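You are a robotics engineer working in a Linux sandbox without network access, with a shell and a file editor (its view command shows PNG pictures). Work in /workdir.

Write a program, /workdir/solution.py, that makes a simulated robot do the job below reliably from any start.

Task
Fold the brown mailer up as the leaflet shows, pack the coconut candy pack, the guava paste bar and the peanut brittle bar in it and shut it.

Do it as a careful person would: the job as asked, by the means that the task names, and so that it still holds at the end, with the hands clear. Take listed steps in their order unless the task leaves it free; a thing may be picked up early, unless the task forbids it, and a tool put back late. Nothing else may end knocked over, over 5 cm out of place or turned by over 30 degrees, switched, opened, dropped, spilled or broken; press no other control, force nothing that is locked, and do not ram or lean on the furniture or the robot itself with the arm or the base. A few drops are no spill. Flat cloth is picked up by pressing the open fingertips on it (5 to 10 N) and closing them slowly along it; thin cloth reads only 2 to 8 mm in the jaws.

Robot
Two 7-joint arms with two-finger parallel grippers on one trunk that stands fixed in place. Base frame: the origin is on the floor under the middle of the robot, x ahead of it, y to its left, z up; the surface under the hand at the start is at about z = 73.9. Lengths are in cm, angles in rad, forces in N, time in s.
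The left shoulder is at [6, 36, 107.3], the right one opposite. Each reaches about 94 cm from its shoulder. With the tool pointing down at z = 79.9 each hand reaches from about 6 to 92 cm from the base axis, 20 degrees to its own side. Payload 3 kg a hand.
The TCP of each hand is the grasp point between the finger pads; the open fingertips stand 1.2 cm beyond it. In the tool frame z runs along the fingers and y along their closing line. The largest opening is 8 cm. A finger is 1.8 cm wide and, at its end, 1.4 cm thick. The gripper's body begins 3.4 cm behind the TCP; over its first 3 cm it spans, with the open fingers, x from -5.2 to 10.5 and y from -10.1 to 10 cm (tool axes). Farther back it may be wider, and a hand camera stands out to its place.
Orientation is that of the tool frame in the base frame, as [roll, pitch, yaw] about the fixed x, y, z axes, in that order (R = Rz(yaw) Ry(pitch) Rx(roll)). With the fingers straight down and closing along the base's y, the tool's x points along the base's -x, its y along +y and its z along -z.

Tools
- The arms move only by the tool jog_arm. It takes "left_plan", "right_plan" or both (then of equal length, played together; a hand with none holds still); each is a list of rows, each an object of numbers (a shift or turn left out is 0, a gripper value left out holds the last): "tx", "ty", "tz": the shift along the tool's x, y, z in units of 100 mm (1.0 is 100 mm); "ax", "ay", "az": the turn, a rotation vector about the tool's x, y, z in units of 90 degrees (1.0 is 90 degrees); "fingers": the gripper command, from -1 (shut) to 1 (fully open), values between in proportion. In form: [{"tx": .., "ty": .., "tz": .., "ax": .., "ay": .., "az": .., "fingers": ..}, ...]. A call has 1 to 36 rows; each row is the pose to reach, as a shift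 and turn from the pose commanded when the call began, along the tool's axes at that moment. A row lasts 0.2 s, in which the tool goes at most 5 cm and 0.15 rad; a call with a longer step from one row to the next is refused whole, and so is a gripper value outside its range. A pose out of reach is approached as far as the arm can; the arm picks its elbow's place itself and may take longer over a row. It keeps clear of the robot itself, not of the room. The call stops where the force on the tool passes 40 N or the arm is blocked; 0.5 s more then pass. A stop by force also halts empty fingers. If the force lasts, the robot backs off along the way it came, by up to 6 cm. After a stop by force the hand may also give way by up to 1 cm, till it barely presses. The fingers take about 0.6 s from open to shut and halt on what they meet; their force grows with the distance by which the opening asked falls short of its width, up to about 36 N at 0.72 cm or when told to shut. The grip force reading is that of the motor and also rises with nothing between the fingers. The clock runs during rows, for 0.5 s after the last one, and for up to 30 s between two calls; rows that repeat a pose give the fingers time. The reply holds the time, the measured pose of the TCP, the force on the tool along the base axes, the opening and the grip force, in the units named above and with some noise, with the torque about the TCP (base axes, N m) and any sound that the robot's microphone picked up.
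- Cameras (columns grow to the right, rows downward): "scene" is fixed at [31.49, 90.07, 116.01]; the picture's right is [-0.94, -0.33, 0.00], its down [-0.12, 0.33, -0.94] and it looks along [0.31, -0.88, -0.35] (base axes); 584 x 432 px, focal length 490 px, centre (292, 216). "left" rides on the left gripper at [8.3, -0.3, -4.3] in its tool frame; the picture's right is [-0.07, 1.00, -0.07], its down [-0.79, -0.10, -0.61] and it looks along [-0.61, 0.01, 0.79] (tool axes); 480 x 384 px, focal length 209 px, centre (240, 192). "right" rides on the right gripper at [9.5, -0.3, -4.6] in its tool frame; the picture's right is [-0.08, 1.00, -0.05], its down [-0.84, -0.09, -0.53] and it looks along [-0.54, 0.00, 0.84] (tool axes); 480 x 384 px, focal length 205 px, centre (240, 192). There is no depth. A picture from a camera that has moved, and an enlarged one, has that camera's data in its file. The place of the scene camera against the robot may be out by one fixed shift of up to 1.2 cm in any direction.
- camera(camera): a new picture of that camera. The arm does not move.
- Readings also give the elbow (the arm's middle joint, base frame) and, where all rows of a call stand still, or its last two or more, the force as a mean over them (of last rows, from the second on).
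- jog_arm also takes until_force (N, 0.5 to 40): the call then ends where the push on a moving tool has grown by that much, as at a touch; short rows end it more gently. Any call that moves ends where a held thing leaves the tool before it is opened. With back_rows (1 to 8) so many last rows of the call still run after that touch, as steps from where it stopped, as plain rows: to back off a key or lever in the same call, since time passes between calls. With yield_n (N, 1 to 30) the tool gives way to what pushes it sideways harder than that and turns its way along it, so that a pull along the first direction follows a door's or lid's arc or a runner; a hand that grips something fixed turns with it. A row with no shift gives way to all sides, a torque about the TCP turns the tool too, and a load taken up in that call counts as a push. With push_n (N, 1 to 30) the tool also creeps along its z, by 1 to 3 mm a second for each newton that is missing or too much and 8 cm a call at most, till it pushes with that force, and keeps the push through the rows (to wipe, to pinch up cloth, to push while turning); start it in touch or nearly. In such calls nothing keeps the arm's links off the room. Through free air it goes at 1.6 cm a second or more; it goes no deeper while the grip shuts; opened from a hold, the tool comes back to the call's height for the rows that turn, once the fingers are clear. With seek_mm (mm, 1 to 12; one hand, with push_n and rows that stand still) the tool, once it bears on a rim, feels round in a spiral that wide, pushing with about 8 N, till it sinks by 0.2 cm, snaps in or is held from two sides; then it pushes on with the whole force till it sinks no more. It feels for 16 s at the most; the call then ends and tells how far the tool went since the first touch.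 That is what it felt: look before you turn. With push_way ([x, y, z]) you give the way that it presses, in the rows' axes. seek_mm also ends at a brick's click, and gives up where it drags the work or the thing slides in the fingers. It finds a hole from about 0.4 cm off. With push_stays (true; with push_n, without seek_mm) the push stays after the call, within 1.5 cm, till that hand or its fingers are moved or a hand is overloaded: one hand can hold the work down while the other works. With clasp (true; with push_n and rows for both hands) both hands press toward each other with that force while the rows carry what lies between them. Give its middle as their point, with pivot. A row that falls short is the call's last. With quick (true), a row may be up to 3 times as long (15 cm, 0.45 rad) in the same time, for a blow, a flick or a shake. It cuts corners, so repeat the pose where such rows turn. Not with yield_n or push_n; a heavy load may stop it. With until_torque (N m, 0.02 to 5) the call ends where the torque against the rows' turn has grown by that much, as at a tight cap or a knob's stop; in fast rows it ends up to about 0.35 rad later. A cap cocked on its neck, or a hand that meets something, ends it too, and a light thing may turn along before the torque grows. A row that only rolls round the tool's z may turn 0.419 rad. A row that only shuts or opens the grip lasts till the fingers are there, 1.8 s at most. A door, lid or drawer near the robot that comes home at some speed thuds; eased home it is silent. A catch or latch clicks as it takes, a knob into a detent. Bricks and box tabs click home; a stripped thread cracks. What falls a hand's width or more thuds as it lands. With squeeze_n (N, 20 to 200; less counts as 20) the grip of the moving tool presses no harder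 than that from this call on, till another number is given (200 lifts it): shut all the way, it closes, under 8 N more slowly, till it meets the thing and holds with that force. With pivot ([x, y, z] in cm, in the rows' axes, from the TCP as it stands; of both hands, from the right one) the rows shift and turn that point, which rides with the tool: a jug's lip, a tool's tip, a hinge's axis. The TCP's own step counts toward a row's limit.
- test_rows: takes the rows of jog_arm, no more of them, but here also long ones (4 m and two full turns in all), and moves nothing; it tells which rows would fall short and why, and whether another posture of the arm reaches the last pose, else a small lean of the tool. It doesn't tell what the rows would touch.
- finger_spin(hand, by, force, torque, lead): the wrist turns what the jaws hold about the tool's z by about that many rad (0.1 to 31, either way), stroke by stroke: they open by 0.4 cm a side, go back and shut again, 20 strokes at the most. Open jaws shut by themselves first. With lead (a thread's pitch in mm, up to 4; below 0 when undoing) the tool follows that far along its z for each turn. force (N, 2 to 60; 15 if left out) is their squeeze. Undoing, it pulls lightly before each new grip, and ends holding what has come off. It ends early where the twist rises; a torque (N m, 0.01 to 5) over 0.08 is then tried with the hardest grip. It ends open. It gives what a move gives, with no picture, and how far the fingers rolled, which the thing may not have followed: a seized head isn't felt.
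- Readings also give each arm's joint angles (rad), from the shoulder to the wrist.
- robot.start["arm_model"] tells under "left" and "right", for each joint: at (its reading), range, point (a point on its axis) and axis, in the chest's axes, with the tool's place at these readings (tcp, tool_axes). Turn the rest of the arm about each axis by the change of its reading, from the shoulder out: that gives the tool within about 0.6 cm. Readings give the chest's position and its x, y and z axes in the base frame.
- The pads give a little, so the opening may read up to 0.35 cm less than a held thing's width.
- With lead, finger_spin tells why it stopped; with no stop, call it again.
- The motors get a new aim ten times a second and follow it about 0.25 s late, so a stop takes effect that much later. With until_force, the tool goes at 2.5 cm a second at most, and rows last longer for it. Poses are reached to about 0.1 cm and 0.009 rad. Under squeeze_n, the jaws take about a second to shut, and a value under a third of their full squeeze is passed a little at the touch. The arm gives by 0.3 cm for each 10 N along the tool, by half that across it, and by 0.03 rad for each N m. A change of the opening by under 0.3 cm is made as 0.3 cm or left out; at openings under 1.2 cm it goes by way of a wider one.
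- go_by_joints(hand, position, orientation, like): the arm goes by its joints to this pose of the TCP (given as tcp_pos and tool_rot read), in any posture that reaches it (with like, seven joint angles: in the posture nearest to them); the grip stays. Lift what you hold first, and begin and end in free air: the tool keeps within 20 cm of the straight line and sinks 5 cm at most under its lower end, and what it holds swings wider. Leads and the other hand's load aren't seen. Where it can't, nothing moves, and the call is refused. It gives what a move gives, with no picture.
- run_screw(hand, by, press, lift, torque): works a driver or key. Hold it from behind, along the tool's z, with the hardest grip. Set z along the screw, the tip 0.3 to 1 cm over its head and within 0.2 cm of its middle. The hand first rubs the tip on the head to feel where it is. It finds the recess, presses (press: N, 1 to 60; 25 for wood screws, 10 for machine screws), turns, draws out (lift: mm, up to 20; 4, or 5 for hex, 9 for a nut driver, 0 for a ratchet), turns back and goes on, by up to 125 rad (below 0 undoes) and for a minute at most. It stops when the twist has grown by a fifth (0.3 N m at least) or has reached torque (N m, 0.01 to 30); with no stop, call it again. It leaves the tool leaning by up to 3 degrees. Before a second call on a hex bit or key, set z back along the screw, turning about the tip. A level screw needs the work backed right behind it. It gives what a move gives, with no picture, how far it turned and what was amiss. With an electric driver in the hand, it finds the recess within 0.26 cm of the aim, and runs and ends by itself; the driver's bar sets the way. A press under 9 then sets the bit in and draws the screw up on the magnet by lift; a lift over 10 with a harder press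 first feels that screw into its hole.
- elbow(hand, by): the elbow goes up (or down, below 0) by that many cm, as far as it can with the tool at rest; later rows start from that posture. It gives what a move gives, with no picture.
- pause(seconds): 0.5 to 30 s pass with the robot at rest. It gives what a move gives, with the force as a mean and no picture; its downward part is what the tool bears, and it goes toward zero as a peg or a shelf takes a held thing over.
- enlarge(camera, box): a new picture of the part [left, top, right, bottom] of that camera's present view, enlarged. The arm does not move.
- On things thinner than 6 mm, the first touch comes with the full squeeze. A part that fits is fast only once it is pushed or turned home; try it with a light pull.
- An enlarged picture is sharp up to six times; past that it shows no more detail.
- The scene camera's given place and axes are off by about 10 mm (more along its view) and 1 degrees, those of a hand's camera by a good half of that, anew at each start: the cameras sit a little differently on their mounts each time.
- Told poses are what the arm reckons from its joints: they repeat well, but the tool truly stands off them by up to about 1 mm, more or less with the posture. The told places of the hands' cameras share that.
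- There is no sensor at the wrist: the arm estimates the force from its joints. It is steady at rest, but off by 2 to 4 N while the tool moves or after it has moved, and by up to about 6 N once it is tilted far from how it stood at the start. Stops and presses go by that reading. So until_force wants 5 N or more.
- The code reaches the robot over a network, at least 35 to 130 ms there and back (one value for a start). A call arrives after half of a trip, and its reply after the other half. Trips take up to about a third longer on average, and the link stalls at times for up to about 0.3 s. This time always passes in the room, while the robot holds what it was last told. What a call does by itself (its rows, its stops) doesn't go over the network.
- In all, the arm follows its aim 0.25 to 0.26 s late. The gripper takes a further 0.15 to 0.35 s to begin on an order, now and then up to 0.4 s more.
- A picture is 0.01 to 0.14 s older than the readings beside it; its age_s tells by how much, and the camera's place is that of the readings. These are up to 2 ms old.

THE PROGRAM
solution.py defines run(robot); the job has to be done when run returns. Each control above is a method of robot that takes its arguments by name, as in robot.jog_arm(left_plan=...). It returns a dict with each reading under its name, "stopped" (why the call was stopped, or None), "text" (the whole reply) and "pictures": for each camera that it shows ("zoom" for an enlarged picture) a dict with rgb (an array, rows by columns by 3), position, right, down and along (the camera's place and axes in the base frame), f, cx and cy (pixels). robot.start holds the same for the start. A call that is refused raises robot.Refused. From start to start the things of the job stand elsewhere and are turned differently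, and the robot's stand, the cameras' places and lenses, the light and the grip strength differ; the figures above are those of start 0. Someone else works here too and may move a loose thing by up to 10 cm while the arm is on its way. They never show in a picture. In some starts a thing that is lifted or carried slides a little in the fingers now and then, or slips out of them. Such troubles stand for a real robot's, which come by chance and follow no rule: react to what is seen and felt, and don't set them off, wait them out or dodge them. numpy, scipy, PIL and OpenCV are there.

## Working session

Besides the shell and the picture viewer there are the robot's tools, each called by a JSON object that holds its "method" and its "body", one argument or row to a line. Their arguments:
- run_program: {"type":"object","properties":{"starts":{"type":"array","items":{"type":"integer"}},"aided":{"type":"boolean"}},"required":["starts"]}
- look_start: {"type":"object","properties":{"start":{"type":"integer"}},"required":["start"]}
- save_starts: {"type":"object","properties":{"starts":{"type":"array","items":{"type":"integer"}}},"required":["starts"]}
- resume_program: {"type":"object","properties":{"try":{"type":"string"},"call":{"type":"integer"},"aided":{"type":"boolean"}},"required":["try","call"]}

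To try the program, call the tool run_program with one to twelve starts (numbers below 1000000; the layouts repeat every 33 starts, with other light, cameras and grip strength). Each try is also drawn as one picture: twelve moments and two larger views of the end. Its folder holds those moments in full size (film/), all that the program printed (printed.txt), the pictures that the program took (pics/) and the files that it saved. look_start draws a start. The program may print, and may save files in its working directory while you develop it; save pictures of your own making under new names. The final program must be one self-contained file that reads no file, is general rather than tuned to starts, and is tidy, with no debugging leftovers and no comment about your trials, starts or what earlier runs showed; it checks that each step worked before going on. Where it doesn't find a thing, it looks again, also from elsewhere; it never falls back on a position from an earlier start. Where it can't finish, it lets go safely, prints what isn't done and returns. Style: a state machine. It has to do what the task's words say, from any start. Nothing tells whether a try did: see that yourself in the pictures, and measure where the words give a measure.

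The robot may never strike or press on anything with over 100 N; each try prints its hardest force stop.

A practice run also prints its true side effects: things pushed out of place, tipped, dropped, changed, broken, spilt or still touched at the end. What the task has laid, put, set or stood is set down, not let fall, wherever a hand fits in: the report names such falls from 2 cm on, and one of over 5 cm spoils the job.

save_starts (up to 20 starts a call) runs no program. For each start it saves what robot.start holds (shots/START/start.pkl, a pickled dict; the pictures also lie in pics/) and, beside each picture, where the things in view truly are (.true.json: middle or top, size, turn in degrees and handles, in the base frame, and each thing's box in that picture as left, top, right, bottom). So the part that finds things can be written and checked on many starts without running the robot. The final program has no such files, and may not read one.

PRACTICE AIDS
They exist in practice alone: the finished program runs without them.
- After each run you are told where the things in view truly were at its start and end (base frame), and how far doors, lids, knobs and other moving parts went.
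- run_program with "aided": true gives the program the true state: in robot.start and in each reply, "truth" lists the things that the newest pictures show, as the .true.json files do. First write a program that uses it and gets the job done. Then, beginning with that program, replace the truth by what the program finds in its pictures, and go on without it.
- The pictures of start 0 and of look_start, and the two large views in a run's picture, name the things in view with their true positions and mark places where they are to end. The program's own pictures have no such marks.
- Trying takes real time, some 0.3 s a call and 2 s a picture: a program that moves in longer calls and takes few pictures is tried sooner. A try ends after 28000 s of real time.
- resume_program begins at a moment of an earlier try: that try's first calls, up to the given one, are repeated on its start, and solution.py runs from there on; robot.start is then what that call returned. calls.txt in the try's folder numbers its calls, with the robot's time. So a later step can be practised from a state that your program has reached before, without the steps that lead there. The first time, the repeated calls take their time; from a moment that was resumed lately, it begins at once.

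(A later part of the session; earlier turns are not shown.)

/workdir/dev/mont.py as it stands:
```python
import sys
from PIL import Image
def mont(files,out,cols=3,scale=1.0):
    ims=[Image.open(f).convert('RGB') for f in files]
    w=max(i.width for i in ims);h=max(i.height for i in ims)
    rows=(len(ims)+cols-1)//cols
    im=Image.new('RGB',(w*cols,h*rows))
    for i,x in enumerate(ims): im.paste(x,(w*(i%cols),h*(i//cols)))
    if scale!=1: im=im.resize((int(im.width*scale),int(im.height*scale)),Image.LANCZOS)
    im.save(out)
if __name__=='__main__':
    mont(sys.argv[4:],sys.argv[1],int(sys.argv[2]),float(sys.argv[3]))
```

```bash
cd /workdir && sed -n 421,900p src/f_job.py
```

```text
    def lift_front(self):
        """Lifts the jutting front wall from below and stands it up."""
        hand, other = self.first, OTHER[self.first]
        self.rise()
        self.go_overhead(STATIONS[1])
        self.track([self.view(each) for each in HANDS])
        opening, press = 6.5, facing(90, 18)
        jut = -self.table.depth(apply(frame_of(self.mailer), [GRIP_X * SIDE[hand], FRONT_CREASE - WALL, 0]))
        if jut < OVERHANG - 0.9 or len(places_between(self.mailer, self.edge)) > 2:
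            raise Trouble("the mailer does not lie at the table's edge")
        start = self.under_front(hand, 0, 16, opening, 2.0, gap=1.2)
        self.arms.move({hand: self.arms.route(hand, raised(start, 6)),
                        other: self.arms.route(other, self.at(other, [7, 4, 8], press))}, opening, step=4.5)
        self.press_flat(other, [6, 4], press, 7)
        self.arms.go(hand, [start] + [self.under_front(hand, angle, nod, opening, depth) for angle, nod, depth in (
            (0, 16, 2.0), (6, 22, 2.0), (12, 27, 2.1), (24, 33, 2.4))] + [self.on_front(hand, 55)], step=0.8)
        self.pinch(hand, "front wall")
        self.arms.go(other, [raised(self.arms.aim[other], 3), self.at(other, [10, 4, 10], press)])
        self.stand_front_up(hand)
        return self.draw_to_work

    def draw_to_work(self):
        """Brings the mailer to where both arms have room for it."""
        other = OTHER[self.holder]
        self.draw_to(self.work, other)
        self.set_down()
        self.look(other)
        if not self.arms.pinches(self.holder) or len(places_between(self.mailer, self.work)) > 2:
            raise Trouble("the mailer has not come along")
        return self.fold_back

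    def fold_back(self):
        """Holds the lid down and swings the base over it, which creases the back wall."""
        hand, other = self.holder, OTHER[self.holder]
        self.look(other, "back")
        if self.mailer["back"] > 48:
            return self.crease_back
        grip = np.linalg.inv(frame_of(self.mailer)) @ self.hold
        axes, corner = facing(180, 12, -15), (FINGER_HALF_WIDTH, FINGER_THICKNESS, 0)
        height = 18 * np.tan(np.radians(self.mailer["back"]))
        self.arms.go(other, [self.at(other, [12, 14, 7 + height], facing(135))]
                     + [self.at(other, [8, 20, z], axes, corner) for z in (4 + height, 1.2, -0.4)], 0,
                     step=[3, 3, 0.7, 0.25])

        def carried(angle, radius=11.4):
            c, s = cos_sin(angle)
            return frame_of(self.mailer) @ pose([0, 11.3 - radius * c, radius * s]) @ grip

        self.arms.go(hand, [carried(angle) for angle in (*range(10, 131, 10), 135)])
        self.arms.wait(5)
        self.mailer["back"] = 60
        self.arms.go(hand, [carried(angle) for angle in range(120, 79, -10)])
        self.arms.go(other, [raised(self.arms.aim[other], 4), self.at(other, [19, 16, 12], facing(150)),
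                             self.at(other, [30, 12, 20], facing(120)), self.at(other, [32, 3, 24], facing(90))])
        self.arms.go(hand, [carried(angle) for angle in (70, 58, 46, 34, 22, 13, 7, 4, 2, 1)] + [self.hold])
        self.look(other, "back")
        self.expect("back", 48, 100)
        return self.crease_back

    def crease_back(self):
        """Bends the back wall far over the base, so that it springs back to upright."""
        hand, other = self.holder, OTHER[self.holder]
        self.look(other, "back")
        self.arms.go(other, self.at(other, [22, 0, 14], facing(90, 15)), 6)
        self.press_flat(other, [22, 0], facing(90, 15), 6)
        self.arms.go(hand, [self.swung(self.hold, FRONT_CREASE, angle) for angle in (12, 23, 35)])
        self.let_go(hand, 4)
        self.mailer["front"] = 48
        self.arms.go(hand, [self.on_front(hand, 55, 8.5), self.at(hand, [GRIP_X, -8, 11], facing(90)),
                            self.at(hand, [18, -3, 19], facing(90))])

        def behind(angle, length=6.7):
            c, s = cos_sin(angle)
            point = [2, BACK_CREASE + length * c + CARD / 2 * s, CARD / 2 + length * s - CARD / 2 * c]
            return self.at(hand, point, facing(180, nod=-np.interp(angle, [125, 145], [12, 0])), BLIND_SIDE)

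        over, rest = [(105, 22.5), (118, 22), (129, 21), (130, 15), (130, 8)], min(self.mailer["back"], 75)
        self.arms.go(hand, [self.at(hand, [21, 10, 28], facing(140)), behind(rest, 29.5),
                            behind(rest - 5, 27), behind(rest - 4, 23)], 0)
        self.arms.go(hand, [behind(*place) for place in [(75, 22.5), (90, 22.5), *over, (130, 6.7)]], step=1.2)
        self.arms.go(hand, [behind(angle) for angle in range(139, 164, 6)], step=0.15)
        self.arms.wait(5 + 5 * self.failures["crease_back"])
        self.mailer.update({"back": 93, "left back ear": -37, "right back ear": -37})
        self.arms.go(hand, [behind(150), behind(135)] + [behind(*place) for place in [*over[::-1], (85, 23)]], step=1.5)
        self.arms.go(hand, [behind(85, 29), self.at(hand, [20, 3, 29], facing(120))])
        self.look(hand, "back", "front")
        self.expect("back", 85, 110)
        self.finish("back wall")
        self.first, self.pending = hand, self.fold_ears
        return self.take_front

    def take_front(self):
        """Takes hold of the front wall where it has sprung back to."""
        hand, other = self.first, OTHER[self.first]
        self.look(hand, "back", "front", "lid")
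        if self.mailer["front"] > 75:
            self.pinch_rim(hand)
            return self.pending
        start = self.under_front(hand, 30, 30, 5.4, gap=1)
        self.arms.approach(hand, [self.at(hand, [GRIP_X, -9, 13], facing(90)), raised(start, 5), start], 5.4)
        self.arms.go(hand, self.on_front(hand, 55), step=1)
        self.pinch(hand, "front wall")
        self.arms.go(other, [raised(self.arms.aim[other], 3), self.at(other, [24, -4, 14], facing(60))], 4)
        self.stand_front_up(hand)
        self.set_down()
        self.free(hand)
        return self.pending

    def fold_ears(self):
        """Folds the two ears of one side square to their walls."""
        hand = self.hand_for("ears")
        front, back = f"{hand} front ear", f"{hand} back ear"
        self.look(hand, "back", front, back)
        for ear, fold in ((front, self.fold_front_ear), (back, self.fold_back_ear)):
            if self.mailer[ear] < 77:
                fold(hand, 5 + 5 * self.failures["fold_ears"])
                self.mailer[ear] = 87
        self.look(hand, "back", front, back)
        self.expect(front, 77, 125)
        self.expect(back, 77, 125)
        self.finish(f"{hand} ears")
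        return self.fold_wall if f"{OTHER[hand]} ears" in self.done else self.fold_ears

    def fold_front_ear(self, hand, seconds):
        """Sweeps the ear round with the shut fingers, far enough to spring back square."""
        def beside(angle, z=5.1, gap=0.0):
            c, s = cos_sin(angle)
            across, along = np.abs(cos_sin(angle + 25))
            gap += CARD / 2 + FINGER_HALF_WIDTH * across + FINGER_THICKNESS * along
            return self.at(hand, [9.49 + 3.3 * c + gap * s, FRONT_CREASE + 3.3 * s - gap * c, z], facing(-25))

        self.arms.approach(hand, [beside(0, 9, 1.2), beside(0, gap=1.2)], 0)
        self.arms.go(hand, [beside(angle) for angle in range(0, 151, 10)])
        self.arms.wait(seconds)
        self.arms.go(hand, [beside(angle) for angle in range(135, 59, -15)] + [beside(60, 12)])

    def fold_back_ear(self, hand, seconds):
        """Pushes the ear in from the side and squeezes it against the back wall."""
        opening, axes = 4.6, facing(-90, 75, 15)

        def pushing(angle, length, z):
            c, s = cos_sin(angle)
            point = [9.69 + length * c + CARD / 2 * s, BACK_CREASE - length * s + CARD / 2 * c, z]
            return self.at(hand, point, axes, (0, -opening / 2 - 1.4 * (angle <= 90), 0))

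        def astride(x, width):
            return self.at(hand, [x, 6.15, 5.6], axes, (0, width / 2, 0))

        self.arms.go(hand, [self.at(hand, [24, 0, 14], facing(-25)), self.at(hand, [24, 5, 10], facing(-60, 35)),
                            self.at(hand, [20, 14, 7], axes), self.at(hand, [16, 14, 5], axes)], opening)
        self.arms.go(hand, [pushing(*place) for place in ((-60, 5.3, 4), (-42, 4.3, 4), (-20, 4, 4), (0, 3.8, 4),
                                                          (25, 4.4, 4), (45, 4.6, 4.2))], step=1.2)
        self.arms.go(hand, [pushing(*place) for place in ((60, 4.5, 4.6), (75, 4.3, 5.0), (90, 4.1, 5.2), (105, 2.6, 5.4),
                                                          (120, 2.6, 5.4), (135, 2.7, 5.3))]
                     + [astride(6.7, opening)], step=0.6)
        for width in (3.4, 2.2):
            self.arms.go(hand, astride(6.7, width), width, step=0.2)
        self.arms.wait(seconds)
        self.arms.go(hand, astride(6.7, 3.4), 3.4, step=0.2)
        self.arms.go(hand, [astride(9, 3.4), astride(16, 3.4), self.at(hand, [22, 2, 8], axes),
                            self.at(hand, [24, -3, 15], facing(-25))], step=[0.8, 1.5, 2, 3])

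    def fold_wall(self):
        """Rolls one side wall over its ears and locks it in the base."""
        hand = self.hand_for("wall")
        wall = f"{hand} wall"
        self.look(hand, "back", wall)
        if self.mailer[wall] < 20:
            self.raise_wall(hand)
        self.roll_wall(hand)
        self.seat_wall(hand)
        self.mailer = {**folded(self.mailer, wall, 90), f"{hand} front ear": 90, f"{hand} back ear": 90}
        self.look(hand, "back", wall)
        self.expect(wall, 80, 100)
        self.mailer = {**folded(self.mailer, wall, 90), "front": 90}
        self.finish(wall)
        return self.tip_lid_back if f"{OTHER[hand]} wall" in self.done else self.fold_wall

    def raise_wall(self, hand):
        """Tips the mailer so that a fingertip gets under the side wall, and leads the wall up and over."""
        def tipped(angle):
            return self.swung(raised(self.hold, 0.2), BACK_CREASE, -angle)

        def under(x, z):
            return self.at(hand, [x, -3.6, z], facing(-90, 45), CAMERA_SIDE)

        def over(x, z, lean):
            return self.at(hand, [x, -1, z], facing(0, lean), (0, FINGER_THICKNESS, 0))

        self.arms.approach(hand, [self.at(hand, [24, -3, 15], facing(-25)), under(27, 9), under(27, 4), under(27, 1.8)], 0)
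        self.arms.go(self.holder, [tipped(angle) for angle in (5, 12, 19, 26)], step=1)
        self.arms.go(hand, under(23.5, 1.8), step=1)
        self.arms.move({self.holder: [tipped(angle) for angle in (19, 12, 5, 2)] + [self.hold],
                        hand: [under(23.3, 3.2), under(23.1, 3.7), under(22.9, 4.2), under(22.8, 4.5)]},
                       step=[1, 1, 1, 1, 0.15])
        self.arms.go(hand, [under(21, 7.5), under(18.8, 9.8)] + [over(*place) for place in (
            (18, 10, 50), (14, 10.4, 50), (9.8, 10.6, 45), (7.2, 10.2, 25), (5.2, 8.8, 5))], step=1)

    def roll_wall(self, hand):
        """Squeezes the inner wall down against the outer one and rocks its tabs toward their slots."""
        def astride(x, width, z, lean=0):
            return self.at(hand, [x, -1, z], facing(0, lean), (0, -width / 2, 0))

        for width in (2, 4, 5.6):
            self.arms.go(hand, astride(5.6 + width, width, 8.6), width)
        self.arms.go(hand, [astride(10.8, 5.6, 7), astride(10.3, 5.6, 5), astride(10.3, 5.6, 3.8)], step=0.6)
        for width in (4, 2.8, 2, 1.4):
            self.arms.go(hand, astride(10, max(width, 1.9), 3.8, -3), width)
        self.arms.set_jaws(hand, 0)
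        self.arms.go(hand, [astride(9.97, 1.0, 3.8, lean) for lean in (12, -4, 0)], turn=0.03)
        thickness = self.arms.opening(hand)
        self.arms.set_jaws(hand, 3)
        if not 0.7 < thickness < 1.2:
            raise Trouble(f"the {hand} side wall did not close round its ears")

    def seat_wall(self, hand):
        """Presses the wall's top home with the palm."""
        self.arms.go(hand, [self.at(hand, [9.5, -1, z], facing(0)) for z in (3.8, 2.3)], step=0.15)
        self.arms.wait(1)
        self.arms.go(hand, [self.at(hand, [9.5, -1, 10], facing(0)), self.at(hand, [13, -4, 15], facing(10))])

    # -- states: packing and shutting

    def tip_lid_back(self):
        """Bends the lid back out of the way by its tuck flap, creasing the flap as well."""
        hand = OTHER[self.holder]
        self.look(hand, "back", "lid")
        start = max(0, self.mailer["lid"] / -88)

        def on_tuck(share, length=5):
            return self.at(hand, [4, 0, length], facing(90), on=tuck_frame(-88 * share, 108 * share))

        self.arms.approach(hand, [self.at(hand, [14, -3, 29], facing(70)), on_tuck(start, 9), on_tuck(start)])
        self.pinch(hand, "tuck flap")
        self.arms.go(hand, [on_tuck(share, 5.1) for share in np.linspace(start, 1, 13)], step=1)
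        self.arms.wait(4)
        self.arms.go(hand, [on_tuck(share, 5.1) for share in (0.85, 0.7, 0.56)], step=1.5)
        self.let_go(hand, 5)
        self.arms.go(hand, on_tuck(0.56, 11))
        self.mailer.update(back=90, lid=-50, tuck=60)
        self.look(hand, "lid")
        self.expect("lid", -80, -38)
        return self.pack_sweet

    def pack_sweet(self):
        """Lays the next sweet in the tray."""
        name = next(name for name in SWEETS if name not in self.done)
        hand = self.side_of(self.sweets[name])
        self.free(hand)
        if not in_tray(self.look(hand, "lid"), self.mailer, name):
            self.lay_in(hand, name)
            if not in_tray(self.look(hand, "lid"), self.mailer, name):
                raise Trouble(f"the {name} is not in the tray")
        self.finish(name)
        del self.sweets[name]
        if len(places_between(self.mailer, self.work)) > 2:
            self.draw_to(self.work, hand)
        return self.pack_sweet if self.sweets else self.fold_wing

    def lay_in(self, hand, name):
        """The palm meets the rim early, so the lower sweets go in aslant, with one end down."""
        shift, lean, depth = {COCONUT: (1.8, 12, 3.4), GUAVA: (1.5, 4, 3.4), PEANUT: (1.5, 0, 4.3)}[name]
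        self.pick(hand, name, shift, lean)

        def over(x, y, z, lean=0):
            return self.at(hand, [x, y, z], facing(90, lean))

        x, y, _ = mirrored(hand, np.linalg.inv(frame_of(self.mailer)) @ self.last_grip)[:3, 3]
        if x < 27 and y > 10:
            self.arms.go(hand, pose((27 - x) * SIDE[hand] * frame_of(self.mailer)[:3, 0]) @ self.arms.aim[hand], step=2)
        self.arms.go(hand, self.arms.route(hand, over(27, 0, 4.5, lean))
                     + [over(21, -2, 12), over(10, -2, 12), over(2.3, 0, 11)], step=2)
        self.arms.go(hand, over(2.3, 0, depth), step=0.5)
        self.release(hand, name)
        self.arms.go(hand, [over(2.3, 0, 9), over(6, -2, 17)], step=[1, 3])

    def fold_wing(self):
        """Swings a wing in by a pinch, then squeezes it against the lid."""
        hand = self.hand_for("wing")
        wing = f"{hand} wing"
        self.look(hand, "lid", wing)
        opening, axes, lid, rest = 5, facing(90, 68), lid_frame(self.mailer["lid"]), self.mailer[wing]

        def pinching(angle, length=4.6):
            return self.at(hand, [length, 0, 6.2], facing(90, 55), on=lid @ pose(8.7 * X, rot(Z, -angle)))

        def pushing(angle, length):
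            c, s = cos_sin(angle)
            point = [9 + length * c + CARD / 2 * s, -length * s + CARD / 2 * c, 6.4]
            return self.at(hand, point, axes, (0, opening / 2 + 1.4 * (angle <= 90), 0), lid)

        def astride(x, width):
            return self.at(hand, [x, 0.4, 6.4], axes, (0, -width / 2, 0), lid)

        self.arms.go(hand, self.at(hand, [22, -1, 17], facing(60)), opening)
        if rest < 45:
            self.arms.approach(hand, [pinching(rest, 9), pinching(rest)])
            self.pinch(hand, "wing")
            self.arms.go(hand, [pinching(angle) for angle in np.linspace(rest, 105, 8)])
            self.arms.wait(3)
            self.arms.go(hand, [pinching(angle) for angle in (90, 75, 60)])
            self.let_go(hand, opening)
        self.arms.go(hand, [pinching(60, 8.5), pushing(50, 11), pushing(35, 9), pushing(35, 5.5)])
        self.arms.go(hand, [pushing(*place) for place in ((50, 5.5), (70, 5.4), (90, 5.1), (105, 3.5), (120, 3.4),
                                                          (135, 3.5))] + [astride(5.6, opening)], step=0.7)
        for width in (3.6, 2.4, 1.3):
            self.arms.go(hand, astride(5.6, width), width, step=0.2)
        self.arms.wait(5 + 5 * self.failures["fold_wing"])
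        self.arms.go(hand, astride(5.6, 3.4), 3.4, step=0.2)
        self.arms.go(hand, [astride(9, 3.4), astride(16, 3.4), self.at(hand, [22, -3, 17], facing(60))],
                     step=[0.8, 2.5, 3])
        self.mailer[wing] = 97
        self.look(hand, "lid", wing)
        self.expect(wing, 86, 130)
        self.finish(wing)
        return self.lower_lid if f"{OTHER[hand]} wing" in self.done else self.fold_wing

    def lower_lid(self):
        """Bends the lid forward till it stays over the tray with its wings inside.

        The fingers slide down the lid as they push, which keeps the loose mailer on its base.
        """
        if self.holder:
            self.first = self.holder
            self.let_go(self.first, 3)
            self.arms.go(self.first, [self.on_rim(self.first, 5), self.aside(self.first)], step=[1.5, 3])
        hand = OTHER[self.first]
        self.look(hand, "lid")

        def behind(lid, nod, length=9.0):
            length, back = (11.1, 11.1 - length) if lid <= nod else (length, 0)
            return self.at(hand, apply(lid_frame(lid), [0, CARD / 2, length]), facing(180, nod=nod),
                           (-FINGER_HALF_WIDTH, 0, -back))

        self.arms.go(hand, [self.at(hand, [20, 8, 23], facing(120)), self.at(hand, [12, 16, 24], facing(170, nod=-15)),
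                            self.at(hand, [0, 17, 22], facing(180, nod=-20)),
                            pose(2 * frame_of(self.mailer)[:3, 1]) @ behind(-50, -20, 9.8)], 6)
        self.arms.go(hand, [behind(*place) for place in (
            (-35, -20, 9.6), (-20, -20, 9.3), (-5, -20, 8.9), (15, -15, 8.4), (35, -10, 7.9), (60, -5, 7.5))], step=0.7)
        self.arms.wait(4)
        self.arms.go(hand, [behind(35, -10, 7.6), behind(10, -20, 7.6), self.at(hand, [2, 12, 18], facing(180, nod=-20)),
                            self.at(hand, [19, 10, 22], facing(130))])
        self.mailer.update(lid=22, tuck=60)
        self.look(hand, "lid")
        self.expect("lid", 5, 60)
        return self.tuck_in

    def tuck_in(self):
        """Astride the lid's front crease, squeezes the flap under and leads it down behind the front wall.

        The other hand meanwhile bears on a side wall, so that the squeeze cannot push the mailer off.
        """
        hand, other, span = self.first, OTHER[self.first], 4.3
        self.look(other, "lid")
        self.arms.approach(other, [self.at(other, [x, -3, z], facing(90, lean), CAMERA_SIDE)
                                   for x, z, lean in ((18, 14, 35), (13, 10, 55), (9.55, 8.4, 55))], 1.5)
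        self.arms.touch_down(other)
        self.arms.lift(other, -0.35, step=0.15)
        self.look(hand, "lid")
        if self.mailer["lid"] > 45:
            self.raise_lid(hand)

        def on_lid(lid):
            return apply(lid_frame(lid), [1, CARD / 2, LID_LENGTH - span])

        def astride(lid, tuck, above=0):
            on_tuck = apply(tuck_frame(lid, tuck), [1, CARD / 2, span])
            across = on_lid(lid) - on_tuck
            axes = facing(90, nod=np.degrees(np.arctan2(across[2], across[1])))
            return self.at(hand, on_tuck + across / 2 + 0.18 * Y, axes, (0, 0, above)), np.linalg.norm(across)

        rest = self.mailer["lid"]
        self.arms.approach(hand, [self.at(hand, [12, 0, 25], facing(80, nod=-20)), astride(rest, 62, 4)[0],
                                  astride(rest, 62)[0]], 7.9)
        for share, tuck in ((0.3, 74), (0.45, 87), (0.6, 100), (0.8, 111), (1, 119)):
            self.arms.go(hand, *astride(rest + share * (43 - rest), tuck), step=0.3)
        self.arms.go(hand, [astride(*place)[0] for place in ((48, 119), (53, 119), (57, 117), (61, 115))], step=0.3)
        for lid, nod, width in ((63, 22, 5.8), (68, 15, 6.6), (78, 10, 6.6), (86, 8, 6.6), (92.5, 8, 6.6)):
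            self.arms.go(hand, self.at(hand, on_lid(lid), facing(90, nod=nod), (0, -width / 2, 0)), width, step=0.3)
            if lid == 63:
                self.arms.go(other, [self.at(other, [12, -3, 10], facing(90, 55)), self.aside(other)], step=[0.6, 3])
        self.arms.wait(6)
        self.arms.lift(hand, 10)
        self.mailer.update(lid=90, tuck=90)
        self.look(hand, "lid", "tuck")
        self.expect("lid", 82, 100)
        self.finish("lid")
        self.rise()
        return None

    def raise_lid(self, hand):
        """Lifts a lid that hangs too low for its flap to clear the front wall."""
        def under(lid, x=6.3, gap=2.0):
            return self.at(hand, apply(tuck_frame(lid, 48), [x, -gap, 4]), facing(90, 68))

        low = self.mailer["lid"]
        self.arms.approach(hand, [under(low, 15, 2.8), under(low, gap=2.8)], 0)
        self.arms.go(hand, [under(lid) for lid in np.linspace(low, 3, 6)], step=0.8)
        self.arms.wait(4)
        self.arms.go(hand, [under(20), under(40), under(40, 15)], step=1.5)
        self.mailer.update(lid=22, tuck=55)
        self.look(hand, "lid")
        self.expect("lid", 0, 45)


def run(robot):
    Job(robot).run()
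```

```bash
cd /workdir && cat src/c_vision.py
```

```text
# ---------------------------------------------------------------- seeing

def lookup(image, pixels, outside=0):
    pixels = np.asarray(pixels, np.float32)
    return cv2.remap(image, pixels[..., 0], pixels[..., 1], cv2.INTER_LINEAR,
                     borderValue=(outside,) * 4)


class View:
    """A hand camera's picture, sorted by colour. 'tone' is the card's hue in that camera."""

    def __init__(self, picture, hand, tone=None):
        self.picture, self.hand = picture, hand
        self.place = np.array(picture["position"], float)
        self.axes = np.column_stack([picture[key] for key in ("right", "down", "along")])
        self.spread = 0.0
        colour = np.log(cv2.GaussianBlur(picture["rgb"].astype(np.float32), (0, 0), 0.8) + 4)
        self.red = colour[..., 0] - colour[..., 1]
        self.blue = colour[..., 2] - colour[..., 1]
        self.light = colour[..., 1]
        self.tone, leeway = (tone, 0.17) if tone is not None else ((0.14, -0.35), 0.28)
        red, blue = self.red - self.tone[0], self.blue - self.tone[1]
        self.table = ((red < -0.32) & (self.light > 3.6)).astype(np.float32)
        self.card = ((abs(red) < 0.26) & (abs(blue + 0.03) < leeway)).astype(np.float32)

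    def corrected(self, mount):
        """The view with its mount's error taken out: shift, turn and the blur of edges."""
        view = copy.copy(self)
        view.place = self.place + self.axes @ mount[:3]
        view.axes = self.axes @ Rotation.from_rotvec(mount[3:6]).as_matrix()
        view.spread = mount[6]
        return view

    def ignore_floor(self, table):
        """The floor before the table may have the card's colour."""
        rows, columns = np.indices(self.card.shape)
        rays = np.dstack([columns - self.picture["cx"], rows - self.picture["cy"],
                          np.full(rows.shape, self.picture["f"])]) @ self.axes.T
        hits = self.place + rays * (table.z - self.place[2]) / np.minimum(rays[..., 2:], -1)
        self.card = self.card * (table.depth(hits) > 0)

    def pixels(self, points):
        local = (points - self.place) @ self.axes
        centre = np.array([self.picture["cx"], self.picture["cy"]]) - 0.5
        return centre + self.picture["f"] * local[..., :2] / np.maximum(local[..., 2:], 0.5)

    def wrapper(self, sweet):
        """Where the picture has the colour of that sweet's wrapper."""
        red, blue = self.red - self.tone[0], self.blue - self.tone[1]
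        if sweet == GUAVA:
            match = red > 0.25
        elif sweet == PEANUT:
            match = (blue < -0.25) & (abs(red) < 0.3)
        else:
            match = (blue > 0.08) & (abs(red + 0.14) < 0.16) & (self.light > np.median(self.light))
        return match.astype(np.float32)

    def cover(self, shape):
        """The pixels on which the shape lies."""
        cover = np.zeros(self.red.shape, np.uint8)
        for frame, slab in shape:
            for z in (0, slab.thickness):
                corners = self.pixels(apply(frame, at_height(slab.corners, z)))
                cv2.fillPoly(cover, [np.round(corners * 8).astype(np.int32)], 1, shift=3)
        return cover

    def agreement(self, mailer):
        """By how many pixels card outweighs table where the mailer would be."""
        return float(np.sum((self.card - self.table) * self.cover(mailer_shape(mailer))))

    def contrast(self, mailer, name):
        """How clearly the free edges of that panel show."""
        frame, (_, _, outward, slab) = panel_frames(mailer)[name], PANELS[name]
        points = apply(frame, at_height(slab.rim, CARD / 2))
        free = (slab.normals @ outward[:2] > -0.9) & (points[:, 2] > mailer["z"] + 1)
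        start = self.pixels(points)
        along = self.pixels(apply(frame, at_height(slab.rim + slab.normals[:, ::-1] * [-0.25, 0.25], CARD / 2))) - start
        across = along[:, ::-1] * [1, -1] / (np.linalg.norm(along, axis=1, keepdims=True) + 1e-9)
        steps = [np.ptp(lookup(self.light, (start + shift * along)[:, None] + across[:, None] * np.c_[-2:3]), axis=1)
                 for shift in (-1, 0, 1)]
        return np.sum(np.minimum(steps, 0.25).mean(0) * free) / max(1, free.sum())

    def edges(self, shape, reach, card):
        """Pairs the shape's outline with the nearby steps from the thing to the table.

        Gives each pair's slab, point on the slab, outward direction and place in the
        picture, and how many outline points lie in the picture at all.
        """
        parts = []
        for index, (frame, slab) in enumerate(shape):
            along = slab.normals[:, ::-1] * [-1, 1]
            low, high, ahead, beside = (
                self.pixels(apply(frame, at_height(points, z))) for points, z in (
                    (slab.rim, 0), (slab.rim, slab.thickness),
                    (slab.rim + 0.1 * along, 0), (slab.rim + 0.1 * slab.normals, 0)))
            out = (ahead - low)[:, ::-1] * [1, -1]
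            out /= np.linalg.norm(out, axis=1, keepdims=True) + 1e-9
            out *= np.sign(np.sum(out * (beside - low), 1, keepdims=True))
            upper = np.sum(out * (high - low), 1, keepdims=True) > 0
            parts.append((np.full(len(out), index), np.hstack([slab.rim, upper * slab.thickness]),
                          out, np.where(upper, high, low)))
        index, points, out, start = map(np.concatenate, zip(*parts))

        def sample(image, offsets, outside=0):
            return lookup(image, start[:, None] + out[:, None] * offsets[:, None], outside)

        bare = sample(self.cover(shape), np.array([2.0, 4.0]), 1).max(1) == 0
        offsets = np.arange(-reach, reach + 0.1, 0.25)
        step = sum(sample(self.red, offsets - d) - sample(self.red, offsets + d) for d in (1, 2))
        inside = self.card if card else 1 - self.table
        fits = (sample(self.table, offsets + 3) > 0.5) & (sample(inside, offsets - 3) > 0.5)
        peak = (step >= np.roll(step, 1, 1)) & (step >= np.roll(step, -1, 1))
        score = step * fits * peak * (abs(offsets) < reach) * (1 - 0.4 * abs(offsets) / reach)
        keep = bare & (score.max(1) > 0.2)
        found = start + out * offsets[score.argmax(1), None]
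        return (index[keep], points[keep], out[keep], found[keep]), bare.sum()


Fit = namedtuple("Fit", "state matched share")
MOUNT_DOUBT = (0.6, 0.6, 0.6, 0.012, 0.012, 0.012, 0.5)


def mount_of(state, hand):
    return np.array([state.get((hand, i), 0.0) for i in range(len(MOUNT_DOUBT))])


def fit_outline(shape_of, guess, doubt, views, reaches=(14, 9, 5, 3)):
    """Adjusts the state's entries named in 'doubt' till its outline lies on the one seen."""
    keys, scale = list(doubt), np.array(list(doubt.values()), float)
    first = np.array([guess.get(key, 0.0) for key in keys])

    def unpack(change):
        state = {**guess, **dict(zip(keys, first + change * scale))}
        cameras = [v.corrected(mount_of(state, v.hand)) if (v.hand, 0) in doubt else v for v in views]
        return state, shape_of(state), cameras

    def misfit(change):
        _, shape, cameras = unpack(change)
        frames = np.array([frame for frame, _ in shape])
        gaps = []
        for view, (index, points, out, found) in zip(cameras, pairs):
            placed = np.einsum("nij,nj->ni", frames[index, :3, :3], points) + frames[index, :3, 3]
            gaps.append(np.sum((view.pixels(placed) - found) * out, 1) + view.spread)
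        return np.concatenate(gaps)

    change, unit = np.zeros(len(keys)), np.eye(len(keys))
    for reach in reaches:
        _, shape, cameras = unpack(change)
        pairs, shown = zip(*(view.edges(shape, reach, shape_of is mailer_shape) for view in cameras))
        gaps = misfit(change)
        slope = np.column_stack([(misfit(change + 0.01 * way) - gaps) / 0.01 for way in unit])
        move = np.zeros(len(keys))
        for tolerance in (reach, reach / 2, reach / 4, reach / 4):
            weighted = slope.T / (1 + ((gaps + slope @ move) / tolerance) ** 2) ** 2
            move = -np.linalg.solve(weighted @ slope + unit, weighted @ gaps + change)
        change += move
    matched = int(np.sum(abs(misfit(change)) < 1.5))
    return Fit(unpack(change)[0], matched, matched / max(1, sum(shown)))


FOLD_RANGE = {"front": (0, 110), "back": (0, 120), "lid": (-80, 92), "tuck": (-20, 110),
              "ear": (-60, 120), "wing": (-10, 125), "wall": (0, 91)}


def fold_angle(view, mailer, name):
    """The angle of one crease that fits the picture best."""
    def score(angle):
        state = folded(mailer, name, angle)
        return view.agreement(state) / 3000 + view.contrast(state, name) - abs(angle - mailer.get(name, 0)) / 800

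    return max(range(*FOLD_RANGE[name.split()[-1]], 2), key=score)


def search_mailer(views, mailer):
    """Roughly where the mailer has got to, when it is no longer where it was."""
    for shift, turn in ((3, 12), (0.8, 3)):
        places = [{**mailer, "x": mailer["x"] + i * shift, "y": mailer["y"] + j * shift, "yaw": mailer["yaw"] + k * turn}
                  for i, j, k in itertools.product(range(-4, 5), range(-4, 5), range(-3, 4))]
        mailer = max(places, key=lambda place: sum(view.agreement(place) for view in views))
    return mailer


def in_tray(view, mailer, name):
    """Whether that sweet's wrapper shows through the tray's opening."""
    opening, pile = (view.cover([(raised(frame_of(mailer), z), Slab(rectangle(-x, x, -y, y), height))])
                     for x, y, z, height in ((8.7, 5.2, 7.8, 0), (5, 3, 2, 3)))
    inside = opening * pile > 0
    red, blue = view.red[inside] - view.tone[0], view.blue[inside] - view.tone[1]
    match = {COCONUT: (blue > 0.12) & (red < 0.15), GUAVA: red > 0.35, PEANUT: blue < -0.5}[name]
    return match.mean() > 0.17


class Grid:
    """A plan of the table top, with rows along the robot's x and columns along its y."""
    CELL = 0.5
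    ORIGIN = np.array([5.0, -85.0])
    POINTS = np.stack(np.meshgrid(np.arange(5, 105, CELL), np.arange(-85, 85, CELL), indexing="ij"), -1)

    @classmethod
    def cells(cls, points):
        return ((points - cls.ORIGIN) / cls.CELL)[..., ::-1]

    @classmethod
    def seen(cls, view, image, z):
        return lookup(image, view.pixels(at_height(cls.POINTS, z)))

    @classmethod
    def drawn(cls, polygons):
        plan = np.zeros(cls.POINTS.shape[:2], np.uint8)
        for corners in polygons:
            cv2.fillPoly(plan, [np.round(cls.cells(corners) * 8).astype(np.int32)], 1, shift=3)
        return plan > 0

    @classmethod
    def away_from(cls, taken):
        return cls.CELL * cv2.distanceTransform((~taken).astype(np.uint8), cv2.DIST_L2, 5)

    @classmethod
    def least(cls, plan, points):
        return float(lookup(plan, cls.cells(points[None, :, :2])).min())

    @classmethod
    def search(cls, layers, yaws, radius):
        """The best place and turn for (plan, pattern) layers, the patterns drawn round PIVOT."""
        size = 2 * round(radius / cls.CELL) + 1
        centre = cls.cells(np.array([PIVOT["x"], PIVOT["y"]]))
        best = (-np.inf, None)
        for yaw in yaws:
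            warp = cv2.getRotationMatrix2D(tuple(centre), yaw, 1)
            warp[:, 2] += size // 2 - centre
            score = sum(cv2.filter2D(np.float32(plan), -1,
                                     cv2.warpAffine(np.float32(pattern / pattern.sum()), warp, (size, size)),
                                     borderType=cv2.BORDER_CONSTANT) for plan, pattern in layers)
            if score.max() > best[0]:
                x, y = cls.POINTS[np.unravel_index(score.argmax(), score.shape)]
                best = (score.max(), {"x": x, "y": y, "yaw": float(yaw)})
        return best


PIVOT = {"x": 55.0, "y": 0.0, "z": 0.0, "yaw": 0.0}


def bare_table(views, z):
    return np.max([Grid.seen(view, view.table, z) for view in views], 0) > 0.5


def find_blank(views, z):
    """Roughly where the flat blank lies."""
    card = sum(Grid.seen(view, view.card, z) for view in views)
    table = sum(Grid.seen(view, view.table, z) for view in views)
    votes = (card - table) / np.maximum(card + table, 1)
    blank = Grid.drawn(footprint(mailer_shape(PIVOT)))
    around = ~blank & (Grid.away_from(blank) < 3)
    score, place = Grid.search([(votes, blank), (-votes, around)], range(-180, 180, 3), 36)
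    if score < 0.9:
        raise Trouble("the flat mailer is not to be seen")
    return {**place, "z": z}


def card_tone(views, mailer):
    """The card's hue as these views of one camera show it."""
    points = apply(frame_of(mailer), at_height(np.mgrid[-8:8.5, -12:30].T, CARD))
    hues = np.concatenate([
        lookup(np.dstack([view.red, view.blue]), view.pixels(points))[lookup(view.card, view.pixels(points)) > 0.9]
        for view in views])
    if len(hues) < 50:
        raise Trouble("a hand camera does not see the mailer")
    return np.median(hues, 0)


def find_sweets(views, mailer, names, near=None):
    """The states of those of the named sweets that the views show."""
    z = mailer["z"] + SWEET_HEIGHT / 2
    clear = bare_table(views, z) | Grid.drawn(footprint(mailer_shape(mailer)))
    shown = np.maximum(sum(Grid.seen(view, np.ones_like(view.red), z) for view in views), 1)
    allowed = ~clear
    if near is not None:
        allowed &= np.linalg.norm(Grid.POINTS - [near["x"], near["y"]], axis=-1) < 20
    size = {"z": mailer["z"], "length": 10.3, "width": 5.0}
    body = Grid.drawn(footprint(sweet_shape({**PIVOT, "length": 9.3, "width": 4.2})))
    around = abs(Grid.away_from(body) - 1.9) < 0.6
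    found = {}
    for name in sorted(names, key=lambda name: name == COCONUT):
        colour = sum(Grid.seen(view, view.wrapper(name), z) for view in views) / shown
        score, place = Grid.search([(np.minimum(colour, 0.6) * allowed - clear, body), (clear, around)],
                                   range(0, 180, 6), 9)
        if score < 1.05:
            continue
        fit = fit_outline(sweet_shape, {**size, **place}, SWEET_DOUBT, views)
        if fit.matched > 20 and 8.5 < fit.state["length"] < 13 and 3.7 < fit.state["width"] < 6.6:
            found[name] = fit.state
            allowed &= Grid.away_from(Grid.drawn(footprint(sweet_shape(fit.state)))) > 1
    return found


SWEET_DOUBT = {"x": 2, "y": 2, "yaw": 15, "length": 1, "width": 0.6}


def find_table_edge(views, z):
    """The table's near edge as the line x = slope * y + offset."""
    top = cv2.morphologyEx(bare_table(views, z).astype(np.uint8), cv2.MORPH_OPEN, np.ones((7, 7)))
    columns = np.flatnonzero(top.any(0))
    points = Grid.POINTS[top.argmax(0)[columns], columns] - [Grid.CELL / 2, 0]
    on_line = np.zeros(len(points), bool)
    for a, b in itertools.combinations(points[::6], 2):
        slope = (b[0] - a[0]) / (b[1] - a[1])
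        close = abs(points[:, 0] - a[0] - slope * (points[:, 1] - a[1])) < 0.6
        if abs(slope) < 0.8 and close.sum() > on_line.sum():
            on_line = close
    if on_line.sum() < 60:
        raise Trouble("the table's edge is not to be seen")
    return np.polyfit(points[on_line, 1], points[on_line, 0], 1)
```

```bash
cd /workdir && cat dev/xdry.py; echo -----; cat dev/hooks.py; echo -----; cat dev/build.py; cat dev/last.sh; cat dev/det.sh; ls; ls -t runs 2>/dev/null | head
```

```text
def run(robot):
    R=Arms(robot);Q=[];real_move=Arms.move
    def fake(self,ways,jaws=None,**k):
        f=sys._getframe(1)
        while isinstance(f.f_locals.get('self'),Arms): f=f.f_back
        n=max(map(len,ways.values()))
        for i in range(n):
            self.aim.update({h:w[min(i,len(w)-1)] for h,w in ways.items()})
            d=np.max([distance(self.aim[h],Q[-1][1][h]) for h in HANDS],0) if Q else (9,9)
            if d[0]>(1.2 if i==n-1 else 3) or d[1]>.12: Q.append((f.f_code.co_name,dict(self.aim)))
    Arms.move=fake;Arms.touch_down=Arms.wait=lambda *a:None;Arms.pinches=lambda *a:True;Arms.opening=lambda *a:.95
    Job.view=lambda s,h:type('V',(),{'hand':None});Job.track=Job.expect=lambda *a:None
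    def pick(s,hand,name,shift=0,lean=0): s.last_grip=s.at(hand,[30,0,1],facing(90));s.arms.go(hand,raised(s.last_grip,4))
    Job.pick=pick
    global in_tray
    c=itertools.count();in_tray=lambda *a:next(c)%2
    for x,y,yaw,first,ex,ey,only in PLACES:
        Q.clear();J=Job(robot);J.arms.aim=dict(R.aim);J.mailer={**dict.fromkeys(PANELS,0),**dict(x=x,y=y,z=76.,yaw=yaw)};J.work=dict(J.mailer);J.mailer.update(x=ex,y=ey);J.edge=dict(J.mailer);J.first=first
        J.table=type('T',(),{'depth':lambda s,p:-3})();J.sweets={n:dict(y=v,width=5) for n,v in zip(SWEETS,(40,-40,40 if first=='right' else -40))}
        st=J.lift_front
        while st:
            k=len(Q);name=st.__name__;st=st()
            if only and name==only: J.let_go(J.holder,3);J.rise();break
        I=np.linalg.inv(frame_of(J.mailer));G={};bad={};t0=time.time();lim=np.array(robot.start['arm_model']['left']['range'])
        while Q:
            rows=[];cur=dict(R.aim)
            for i,(fn,T) in enumerate(Q):
                n=max(1,int(np.ceil(np.max(np.divide([distance(cur[h],T[h]) for h in HANDS],[4.9,.148])))))
                rows+=[(i,j==n-1,{h:blend(cur[h],T[h],(j+1)/n) for h in HANDS}) for j in range(n)];cur=T
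                if len(rows)>=36: break
            rows=rows[:36];mv=[h for h in HANDS if any(sum(distance(r[2][h],R.aim[h]))>1e-3 for r in rows)] or HANDS
            r=R.reading=robot.jog_arm(**{h+'_plan':[R.row(h,T[h],4) for _,_,T in rows] for h in mv})
            stop=r['stopped'] or next((k[:5]+' '+v for k,v in r.items() if 'out of reach' in k),None)
            if stop:
                i,_,T=rows[int(stop.split('row ')[1].split()[0])-1];R.take_bearings(*HANDS);fn=Q[i][0];bad[fn]=bad.get(fn,0)+1
                if bad[fn]<4: LOG('  ',fn,stop[:5],stop.split(':',1)[1][9:70],*[apply(I@T[h],TIP*Z).round().astype(int) for h in HANDS],'%.0f %s'%_gap(_MODEL,r),[round(r[h+'_joint angles'][2],1) for h in HANDS])
                del Q[:i+1]
            else:
                i,end,T=rows[-1];R.aim.update(T);del Q[:i+end]
        LOG((x,y,yaw,first,ex,ey),bad,round(time.time()-t0));fk=Arms.move;Arms.move=real_move;[R.unwind(h,110) for h in HANDS];Arms.move=fk
-----


# ======== DEV HOOKS
import pickle, builtins, sys, traceback, base64, zlib, time
np.set_printoptions(precision=2,suppress=True,linewidth=220)
_log=open('log.txt','w');_det=open('detail.txt','w')
def LOG(*a): builtins.print(*a,file=_log,flush=True);builtins.print(*a,file=_det,flush=True)
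def print(*a): builtins.print(*a);':' not in a[0][:16] and LOG('PRINT',*a)
def _tru(r): return {t['name'].replace('brown mailer ',''):t for t in r.get('truth') or []}
_REF={'front wall':(0,-5.65),'back wall':(0,5.65),'left outer wall':(-9.82,0),'right outer wall':(9.82,0)}
_FLAT={'left inner wall':(-18.02,0),'right inner wall':(18.02,0),'left wall top':(-17.33,0),'right wall top':(17.33,0),'lid':(0,13.15)}
def _fitbox(T):
    m=T['brown mailer'];a=[(0,0)];b=[m['centre'][:2]]
    for n,p in {**_REF,**_FLAT}.items():
        if n in T and (n in _REF or abs(T[n]['pivot'][2]-m['centre'][2])<.25): a.append(p);b.append(T[n]['pivot'][:2])
    a=np.array(a,float);b=np.array(b);A0=a-a.mean(0);B0=b-b.mean(0)
    t=np.degrees(np.arctan2((A0[:,0]*B0[:,1]-A0[:,1]*B0[:,0]).sum(),(A0*B0).sum())) if len(a)>2 else m['yaw']
    t=m['yaw']+np.clip(wrapped(t-m['yaw']),-.5,.5);c=b.mean(0)-rot(Z,t)[:2,:2]@a.mean(0)
    return dict(x=c[0],y=c[1],z=m['centre'][2]-.15,yaw=t)
def _ab(n): return ''.join(w[0] for w in n.split()).upper() if n!='lid' else 'lid'
def _err(J,T,m=None):
    m=m or J.mailer
    if 'brown mailer' not in T or not m: return ''
    t=_fitbox(T);D=np.linalg.inv(frame_of(m))@frame_of(t)
    return f"[{D[0,3]:.2f} {D[1,3]:.2f} {D[2,3]:.1f} {wrapped(t['yaw']-m['yaw']):.1f}{' t%d'%T['brown mailer']['tilt'] if T['brown mailer']['tilt'] else ''}]"
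def _skeleton(model,r,h):
    m=model[h];q=np.array(r[h+'_joint angles'])-m['at'];T=np.eye(4);P=[]
    for i in range(7):
        P.append(apply(T,m['point'][i]));a=np.array(m['axis'][i]);T=T@hinge(np.array(m['point'][i]),a/np.linalg.norm(a),np.degrees(q[i]))
    tcp=apply(T,m['tcp']);P.append(tcp+(P[-1]-tcp)*1.0)
    z=(tcp-P[6])/np.linalg.norm(tcp-P[6]);P=[P[0],P[2],P[3],P[4],tcp-20.7*z,tcp-7*z]
    return np.array(P)+r['chest position']
def _gap(model,r):
    S=[np.concatenate([np.linspace(a,b,12) for a,b in zip(P,P[1:])]) for P in (_skeleton(model,r,h) for h in HANDS)]
    D=np.linalg.norm(S[0][:,None]-S[1],axis=-1);i,j=np.unravel_index(D.argmin(),D.shape);return D.min(),f'{i/12:.1f}/{j/12:.1f}'
_MODEL={'left': {'at': [0.35151, -0.10856, 0.08831, 2.22128, 0.01065, 1.02887, 0.43389], 'axis': [[0.0, 0.0, -1.0], [0.3442, 0.9389, 0.0], [0.1018, -0.0373, -0.9941], [0.4251, 0.9051, 0.0096], [-0.7774, 0.3597, 0.516], [0.4202, 0.9075, 0.0004], [0.0001, -0.0004, 1.0]], 'point': [[6.0, 36.0, 0.0], [6.0, 36.0, 0.0], [2.78, 37.18, 31.41], [10.2, 33.68, 32.3], [43.88, 18.0, 19.56], [43.88, 18.0, 19.56], [51.86, 14.31, 8.85]], 'tcp': [51.86, 14.31, -1.15]}, 'right': {'at': [0.03072, -0.18117, 0.00419, 2.43299, 0.0007, 0.88977, 0.03403], 'axis': [[0.0, 0.0, 1.0], [-0.0307, 0.9995, 0.0], [-0.18, -0.0055, 0.9836], [-0.0348, 0.9994, -0.0008], [0.7764, 0.0266, -0.6297], [-0.0343, 0.9994, -0.0002], [-0.0002, -0.0002, -1.0]], 'point': [[6.0, -36.0, 0.0], [6.0, -36.0, 0.0], [0.31, -36.17, 31.08], [8.42, -35.89, 32.57], [43.43, -34.68, 14.8], [43.43, -34.68, 14.8], [52.22, -34.38, 4.1]], 'tcp': [52.22, -34.39, -5.9]}}
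class _Spy:
    def __init__(s,robot,n=0): s._r=robot;s.n=n;s.J=None;s.T={};s.seen={};s.seen2={};s.start=robot.start;s.Refused=robot.Refused;s.t=0;s.fm={};s.rd=open('readings.pkl','wb')
    def changes(s,seen,th=1.2):
        ch=[]
        for n,t in sorted(s.T.items()):
            if 'now' in t and abs(t['now']-seen.get(n,0))>th: ch.append(f"{_ab(n)}={t['now']:.0f}");seen[n]=t['now']
        return ' '.join(ch)
    def __getattr__(s,name):
        def call(**k):
            f=sys._getframe(1)
            while isinstance(f.f_locals.get('self'),Arms): f=f.f_back
            s.n+=1
            r=getattr(s._r,name)(**k);s.T=_tru(r);s.t=r.get('t',s.t);J=s.J
            if J is None or 'left_tcp_pos' not in r: return r
            B=frame_of(J.mailer) if J.mailer else np.eye(4);I=np.linalg.inv(B);o=[]
            for h in HANDS:
                T=pose(r[h+'_tcp_pos'],Rotation.from_euler('xyz',r[h+'_tool_rot']).as_matrix());F=B[:3,:3].T@r[h+'_ft_force']
                if np.linalg.norm(F)>max(14,s.fm.get(f.f_code.co_name,0)): s.fm[f.f_code.co_name]=round(np.linalg.norm(F))
                o.append(f"{h[0].upper()}{apply(I@T,TIP*Z).round(1)}F{F.round().astype(int)}w{r[h+'_width']}" if h+'_plan' in k else f"{h[0]}F{F.round().astype(int)}")
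            g=_gap(_MODEL,r);o.append(f"g{g[0]:.0f}@{g[1]} q3:{r['left_joint angles'][2]:.1f},{r['right_joint angles'][2]:.1f}");pickle.dump((s.n,f.f_code.co_name,{k:v for k,v in r.items() if k.startswith(('left_','right_','chest p'))},J.mailer),s.rd);s.rd.flush()
            if g[0]<s.fm.get('gap',(17,))[0]: s.fm['gap']=(round(float(g[0]),1),s.n)
            ex={k:v for k,v in r.items() if k not in('text','truth','pictures','t','stops so far') and v and not k.startswith(('left_','right_','chest','stopped in')) and 'joints allow' not in k}
            builtins.print(s.n,f.f_code.co_name,*o,s.changes(s.seen2),_err(J,s.T),file=_det,flush=True)
            if ex: LOG('   !',s.n,f.f_code.co_name,str(ex)[:200])
            return r
        return call
def run(robot):
    S=_Spy(robot,_RESUME[0] if _RESUME else 0)
    if 'left_tcp_pos' not in S.start: S.start=S.pause(seconds=.5)
    J=S.J=Job(S);shots=open('shots.pkl','wb')
    if _RESUME:
        d=pickle.loads(zlib.decompress(base64.b85decode(_RESUME[1])));J.arms.aim=d.pop('aim');J.arms.held=d.pop('held');first=d.pop('state');tb=d.pop('table');J.__dict__.update(d)
        if tb: J.table=Table.__new__(Table);J.table.__dict__.update({k:v.astype('f') if isinstance(v,np.ndarray) else v for k,v in tb.items()})
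    def wrap_state(name):
        fn=getattr(J,name)
        def state():
            LOG(f"{name} #{S.n} t{S.t:.0f}",S.changes(S.seen),_err(J,S.T),S.fm or '');S.fm={}
            d={k:v for k,v in J.__dict__.items() if k not in('robot','arms','survey_views','table','last_look','pending') and not callable(v)}
            d.update(pending=J.pending and J.pending.__name__,held=J.arms.held,aim=J.arms.aim,state=name,table=J.table and {k:(np.clip(v,-30,30)*4).round().astype('f2')/4 if isinstance(v,np.ndarray) else v for k,v in J.table.__dict__.items()})
            pickle.dump(d,open(f'state{S.n}.pkl','wb'))
            if name==_STOP: return None
            try: return fn()
            except (Trouble,robot.Refused):
                tb=traceback.extract_tb(sys.exc_info()[2]);LOG('   TROUBLE',S.n,'>'.join(t.name for t in tb[1:5]),str(sys.exc_info()[1])[:250],S.changes(S.seen));raise
        state.__name__=name;state.__doc__=fn.__doc__;setattr(J,name,state)
    for name in _STATES: wrap_state(name)
    if J.pending: J.pending=getattr(J,J.pending)
    if _RESUME and first!='survey':
        sv=J.survey
        def once(): J.survey=sv;return getattr(J,first)
        once.__name__='survey';J.survey=once
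    view=J.view
    def view2(hand):
        v=view(hand);pickle.dump(dict(n=S.n,hand=hand,picture=v.picture,tone=v.tone,mount=J.mounts[hand],mailer=dict(J.mailer),sweets=copy.deepcopy(J.sweets),truth=S.T,fn=[f.name for f in traceback.extract_stack()[-6:-1]],tools={h:J.arms.measured(h) for h in HANDS},widths={h:J.arms.opening(h) for h in HANDS}),shots);shots.flush();return v
    J.view=view2
    global fit_outline
    fo=fit_outline
    def fit2(shape,guess,doubt,views,*a,**k):
        f=fo(shape,guess,doubt,views,*a,**k)
        if shape is mailer_shape and (S.n!=S.__dict__.get('lastfit') or f.share<.45):
            S.lastfit=S.n
            h=views[0].hand;g=distance(J.arms.aim[h],J.arms.measured(h))
            LOG(f'   fit#{S.n}{h[0]} {f.matched} {f.share:.2f}',_err(J,S.T,guess),'->',_err(J,S.T,f.state) or np.array([f.state[k]-guess[k] for k in ('x','y','yaw')]),*[f"{k[0]+' '+k.split(' ',1)[1] if ' ' in k else k}={f.state[k]:.0f}" for k in doubt if k in PANELS],'|',S.changes(S.seen),f'off{g[0]:.2f},{g[1]:.3f}' if g[0]>.08 or g[1]>.004 else '')
        return f
    fit_outline=fit2
    t0=time.time()
    try: J.run()
    except Exception: LOG(''.join(traceback.format_exc().splitlines(True)[-7:])[:700])
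    if J.work: LOG('work',*[np.array([p[k] for k in('x','y','yaw')]) for p in (J.work,J.edge)],J.first)
    LOG(f'END #{S.n} t{S.t:.0f} real{time.time()-t0:.0f}',S.changes(S.seen),S.fm or '')
-----
# usage: build.py [final] [stop=STATE] [resume=RUN:CALL]
import sys,glob,re,zlib,base64
a=dict((x.split('=')+[1])[:2] for x in sys.argv[1:])
src=''.join(open(f).read() for f in sorted(glob.glob('/workdir/src/?_*.py')))
if 'final' not in a:
    job=src[src.index('class Job'):]
    names=[n for n in re.findall(r'    def (\w+)\(self\):',job) if re.search(r'self\.'+n+r'\b(?!\()',job)]
    res=None
    if 'resume' in a:
        r,n=a['resume'].split(':');import pickle;d=pickle.load(open(f'/workdir/runs/{r}/state{n}.pkl','rb'));exec(open('/workdir/tmp/patch.py').read() if 'patch' in a else '');res=(int(n),base64.b85encode(zlib.compress(pickle.dumps(d))))
    src+=open('/workdir/dev/hooks.py').read()+f'\n_STATES={names!r}\n_STOP={a.get("stop")!r}\n_RESUME={res!r}\n'
    if 'extra' in a: src+=open(a['extra']).read()
compile(src,'s','exec');open('/workdir/solution.py','w').write(src)
#!/bin/bash
# usage: last.sh [cols] [scale]
d=$(ls -d /workdir/runs/*/ | sort -V | tail -1); echo $d; grep -v "^  File\|^    \|^<run_path>.Trouble\|^$" $d/log.txt | cut -c1-260
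ls $d/pics/*_zoom.png >/dev/null 2>&1 && python3 /workdir/dev/mont.py /workdir/tmp/a.png ${1:-3} ${2:-0.8} $d/pics/*_zoom.png
date
#!/bin/bash
# usage: det.sh from to [run]
d=${3:+/workdir/runs/$3}; d=${d:-$(ls -d /workdir/runs/*/ | sort -V | tail -1)}
awk -v a=$1 -v b=$2 '$1+0>=a && $1+0<=b' $d/detail.txt | sed 's/ g[0-9]*@[^ ]* q3:[^ ]*//; s/  */ /g; s/\[ /[/g; s/\. / /g' | cut -c1-150
dev
pics
runs
shots
solution.py
src
start0
tmp
098_start5
097_start27
096_start27
095_start27
094_start1
093_start1
092_start6
091_start6
090_start6
089_start6
```

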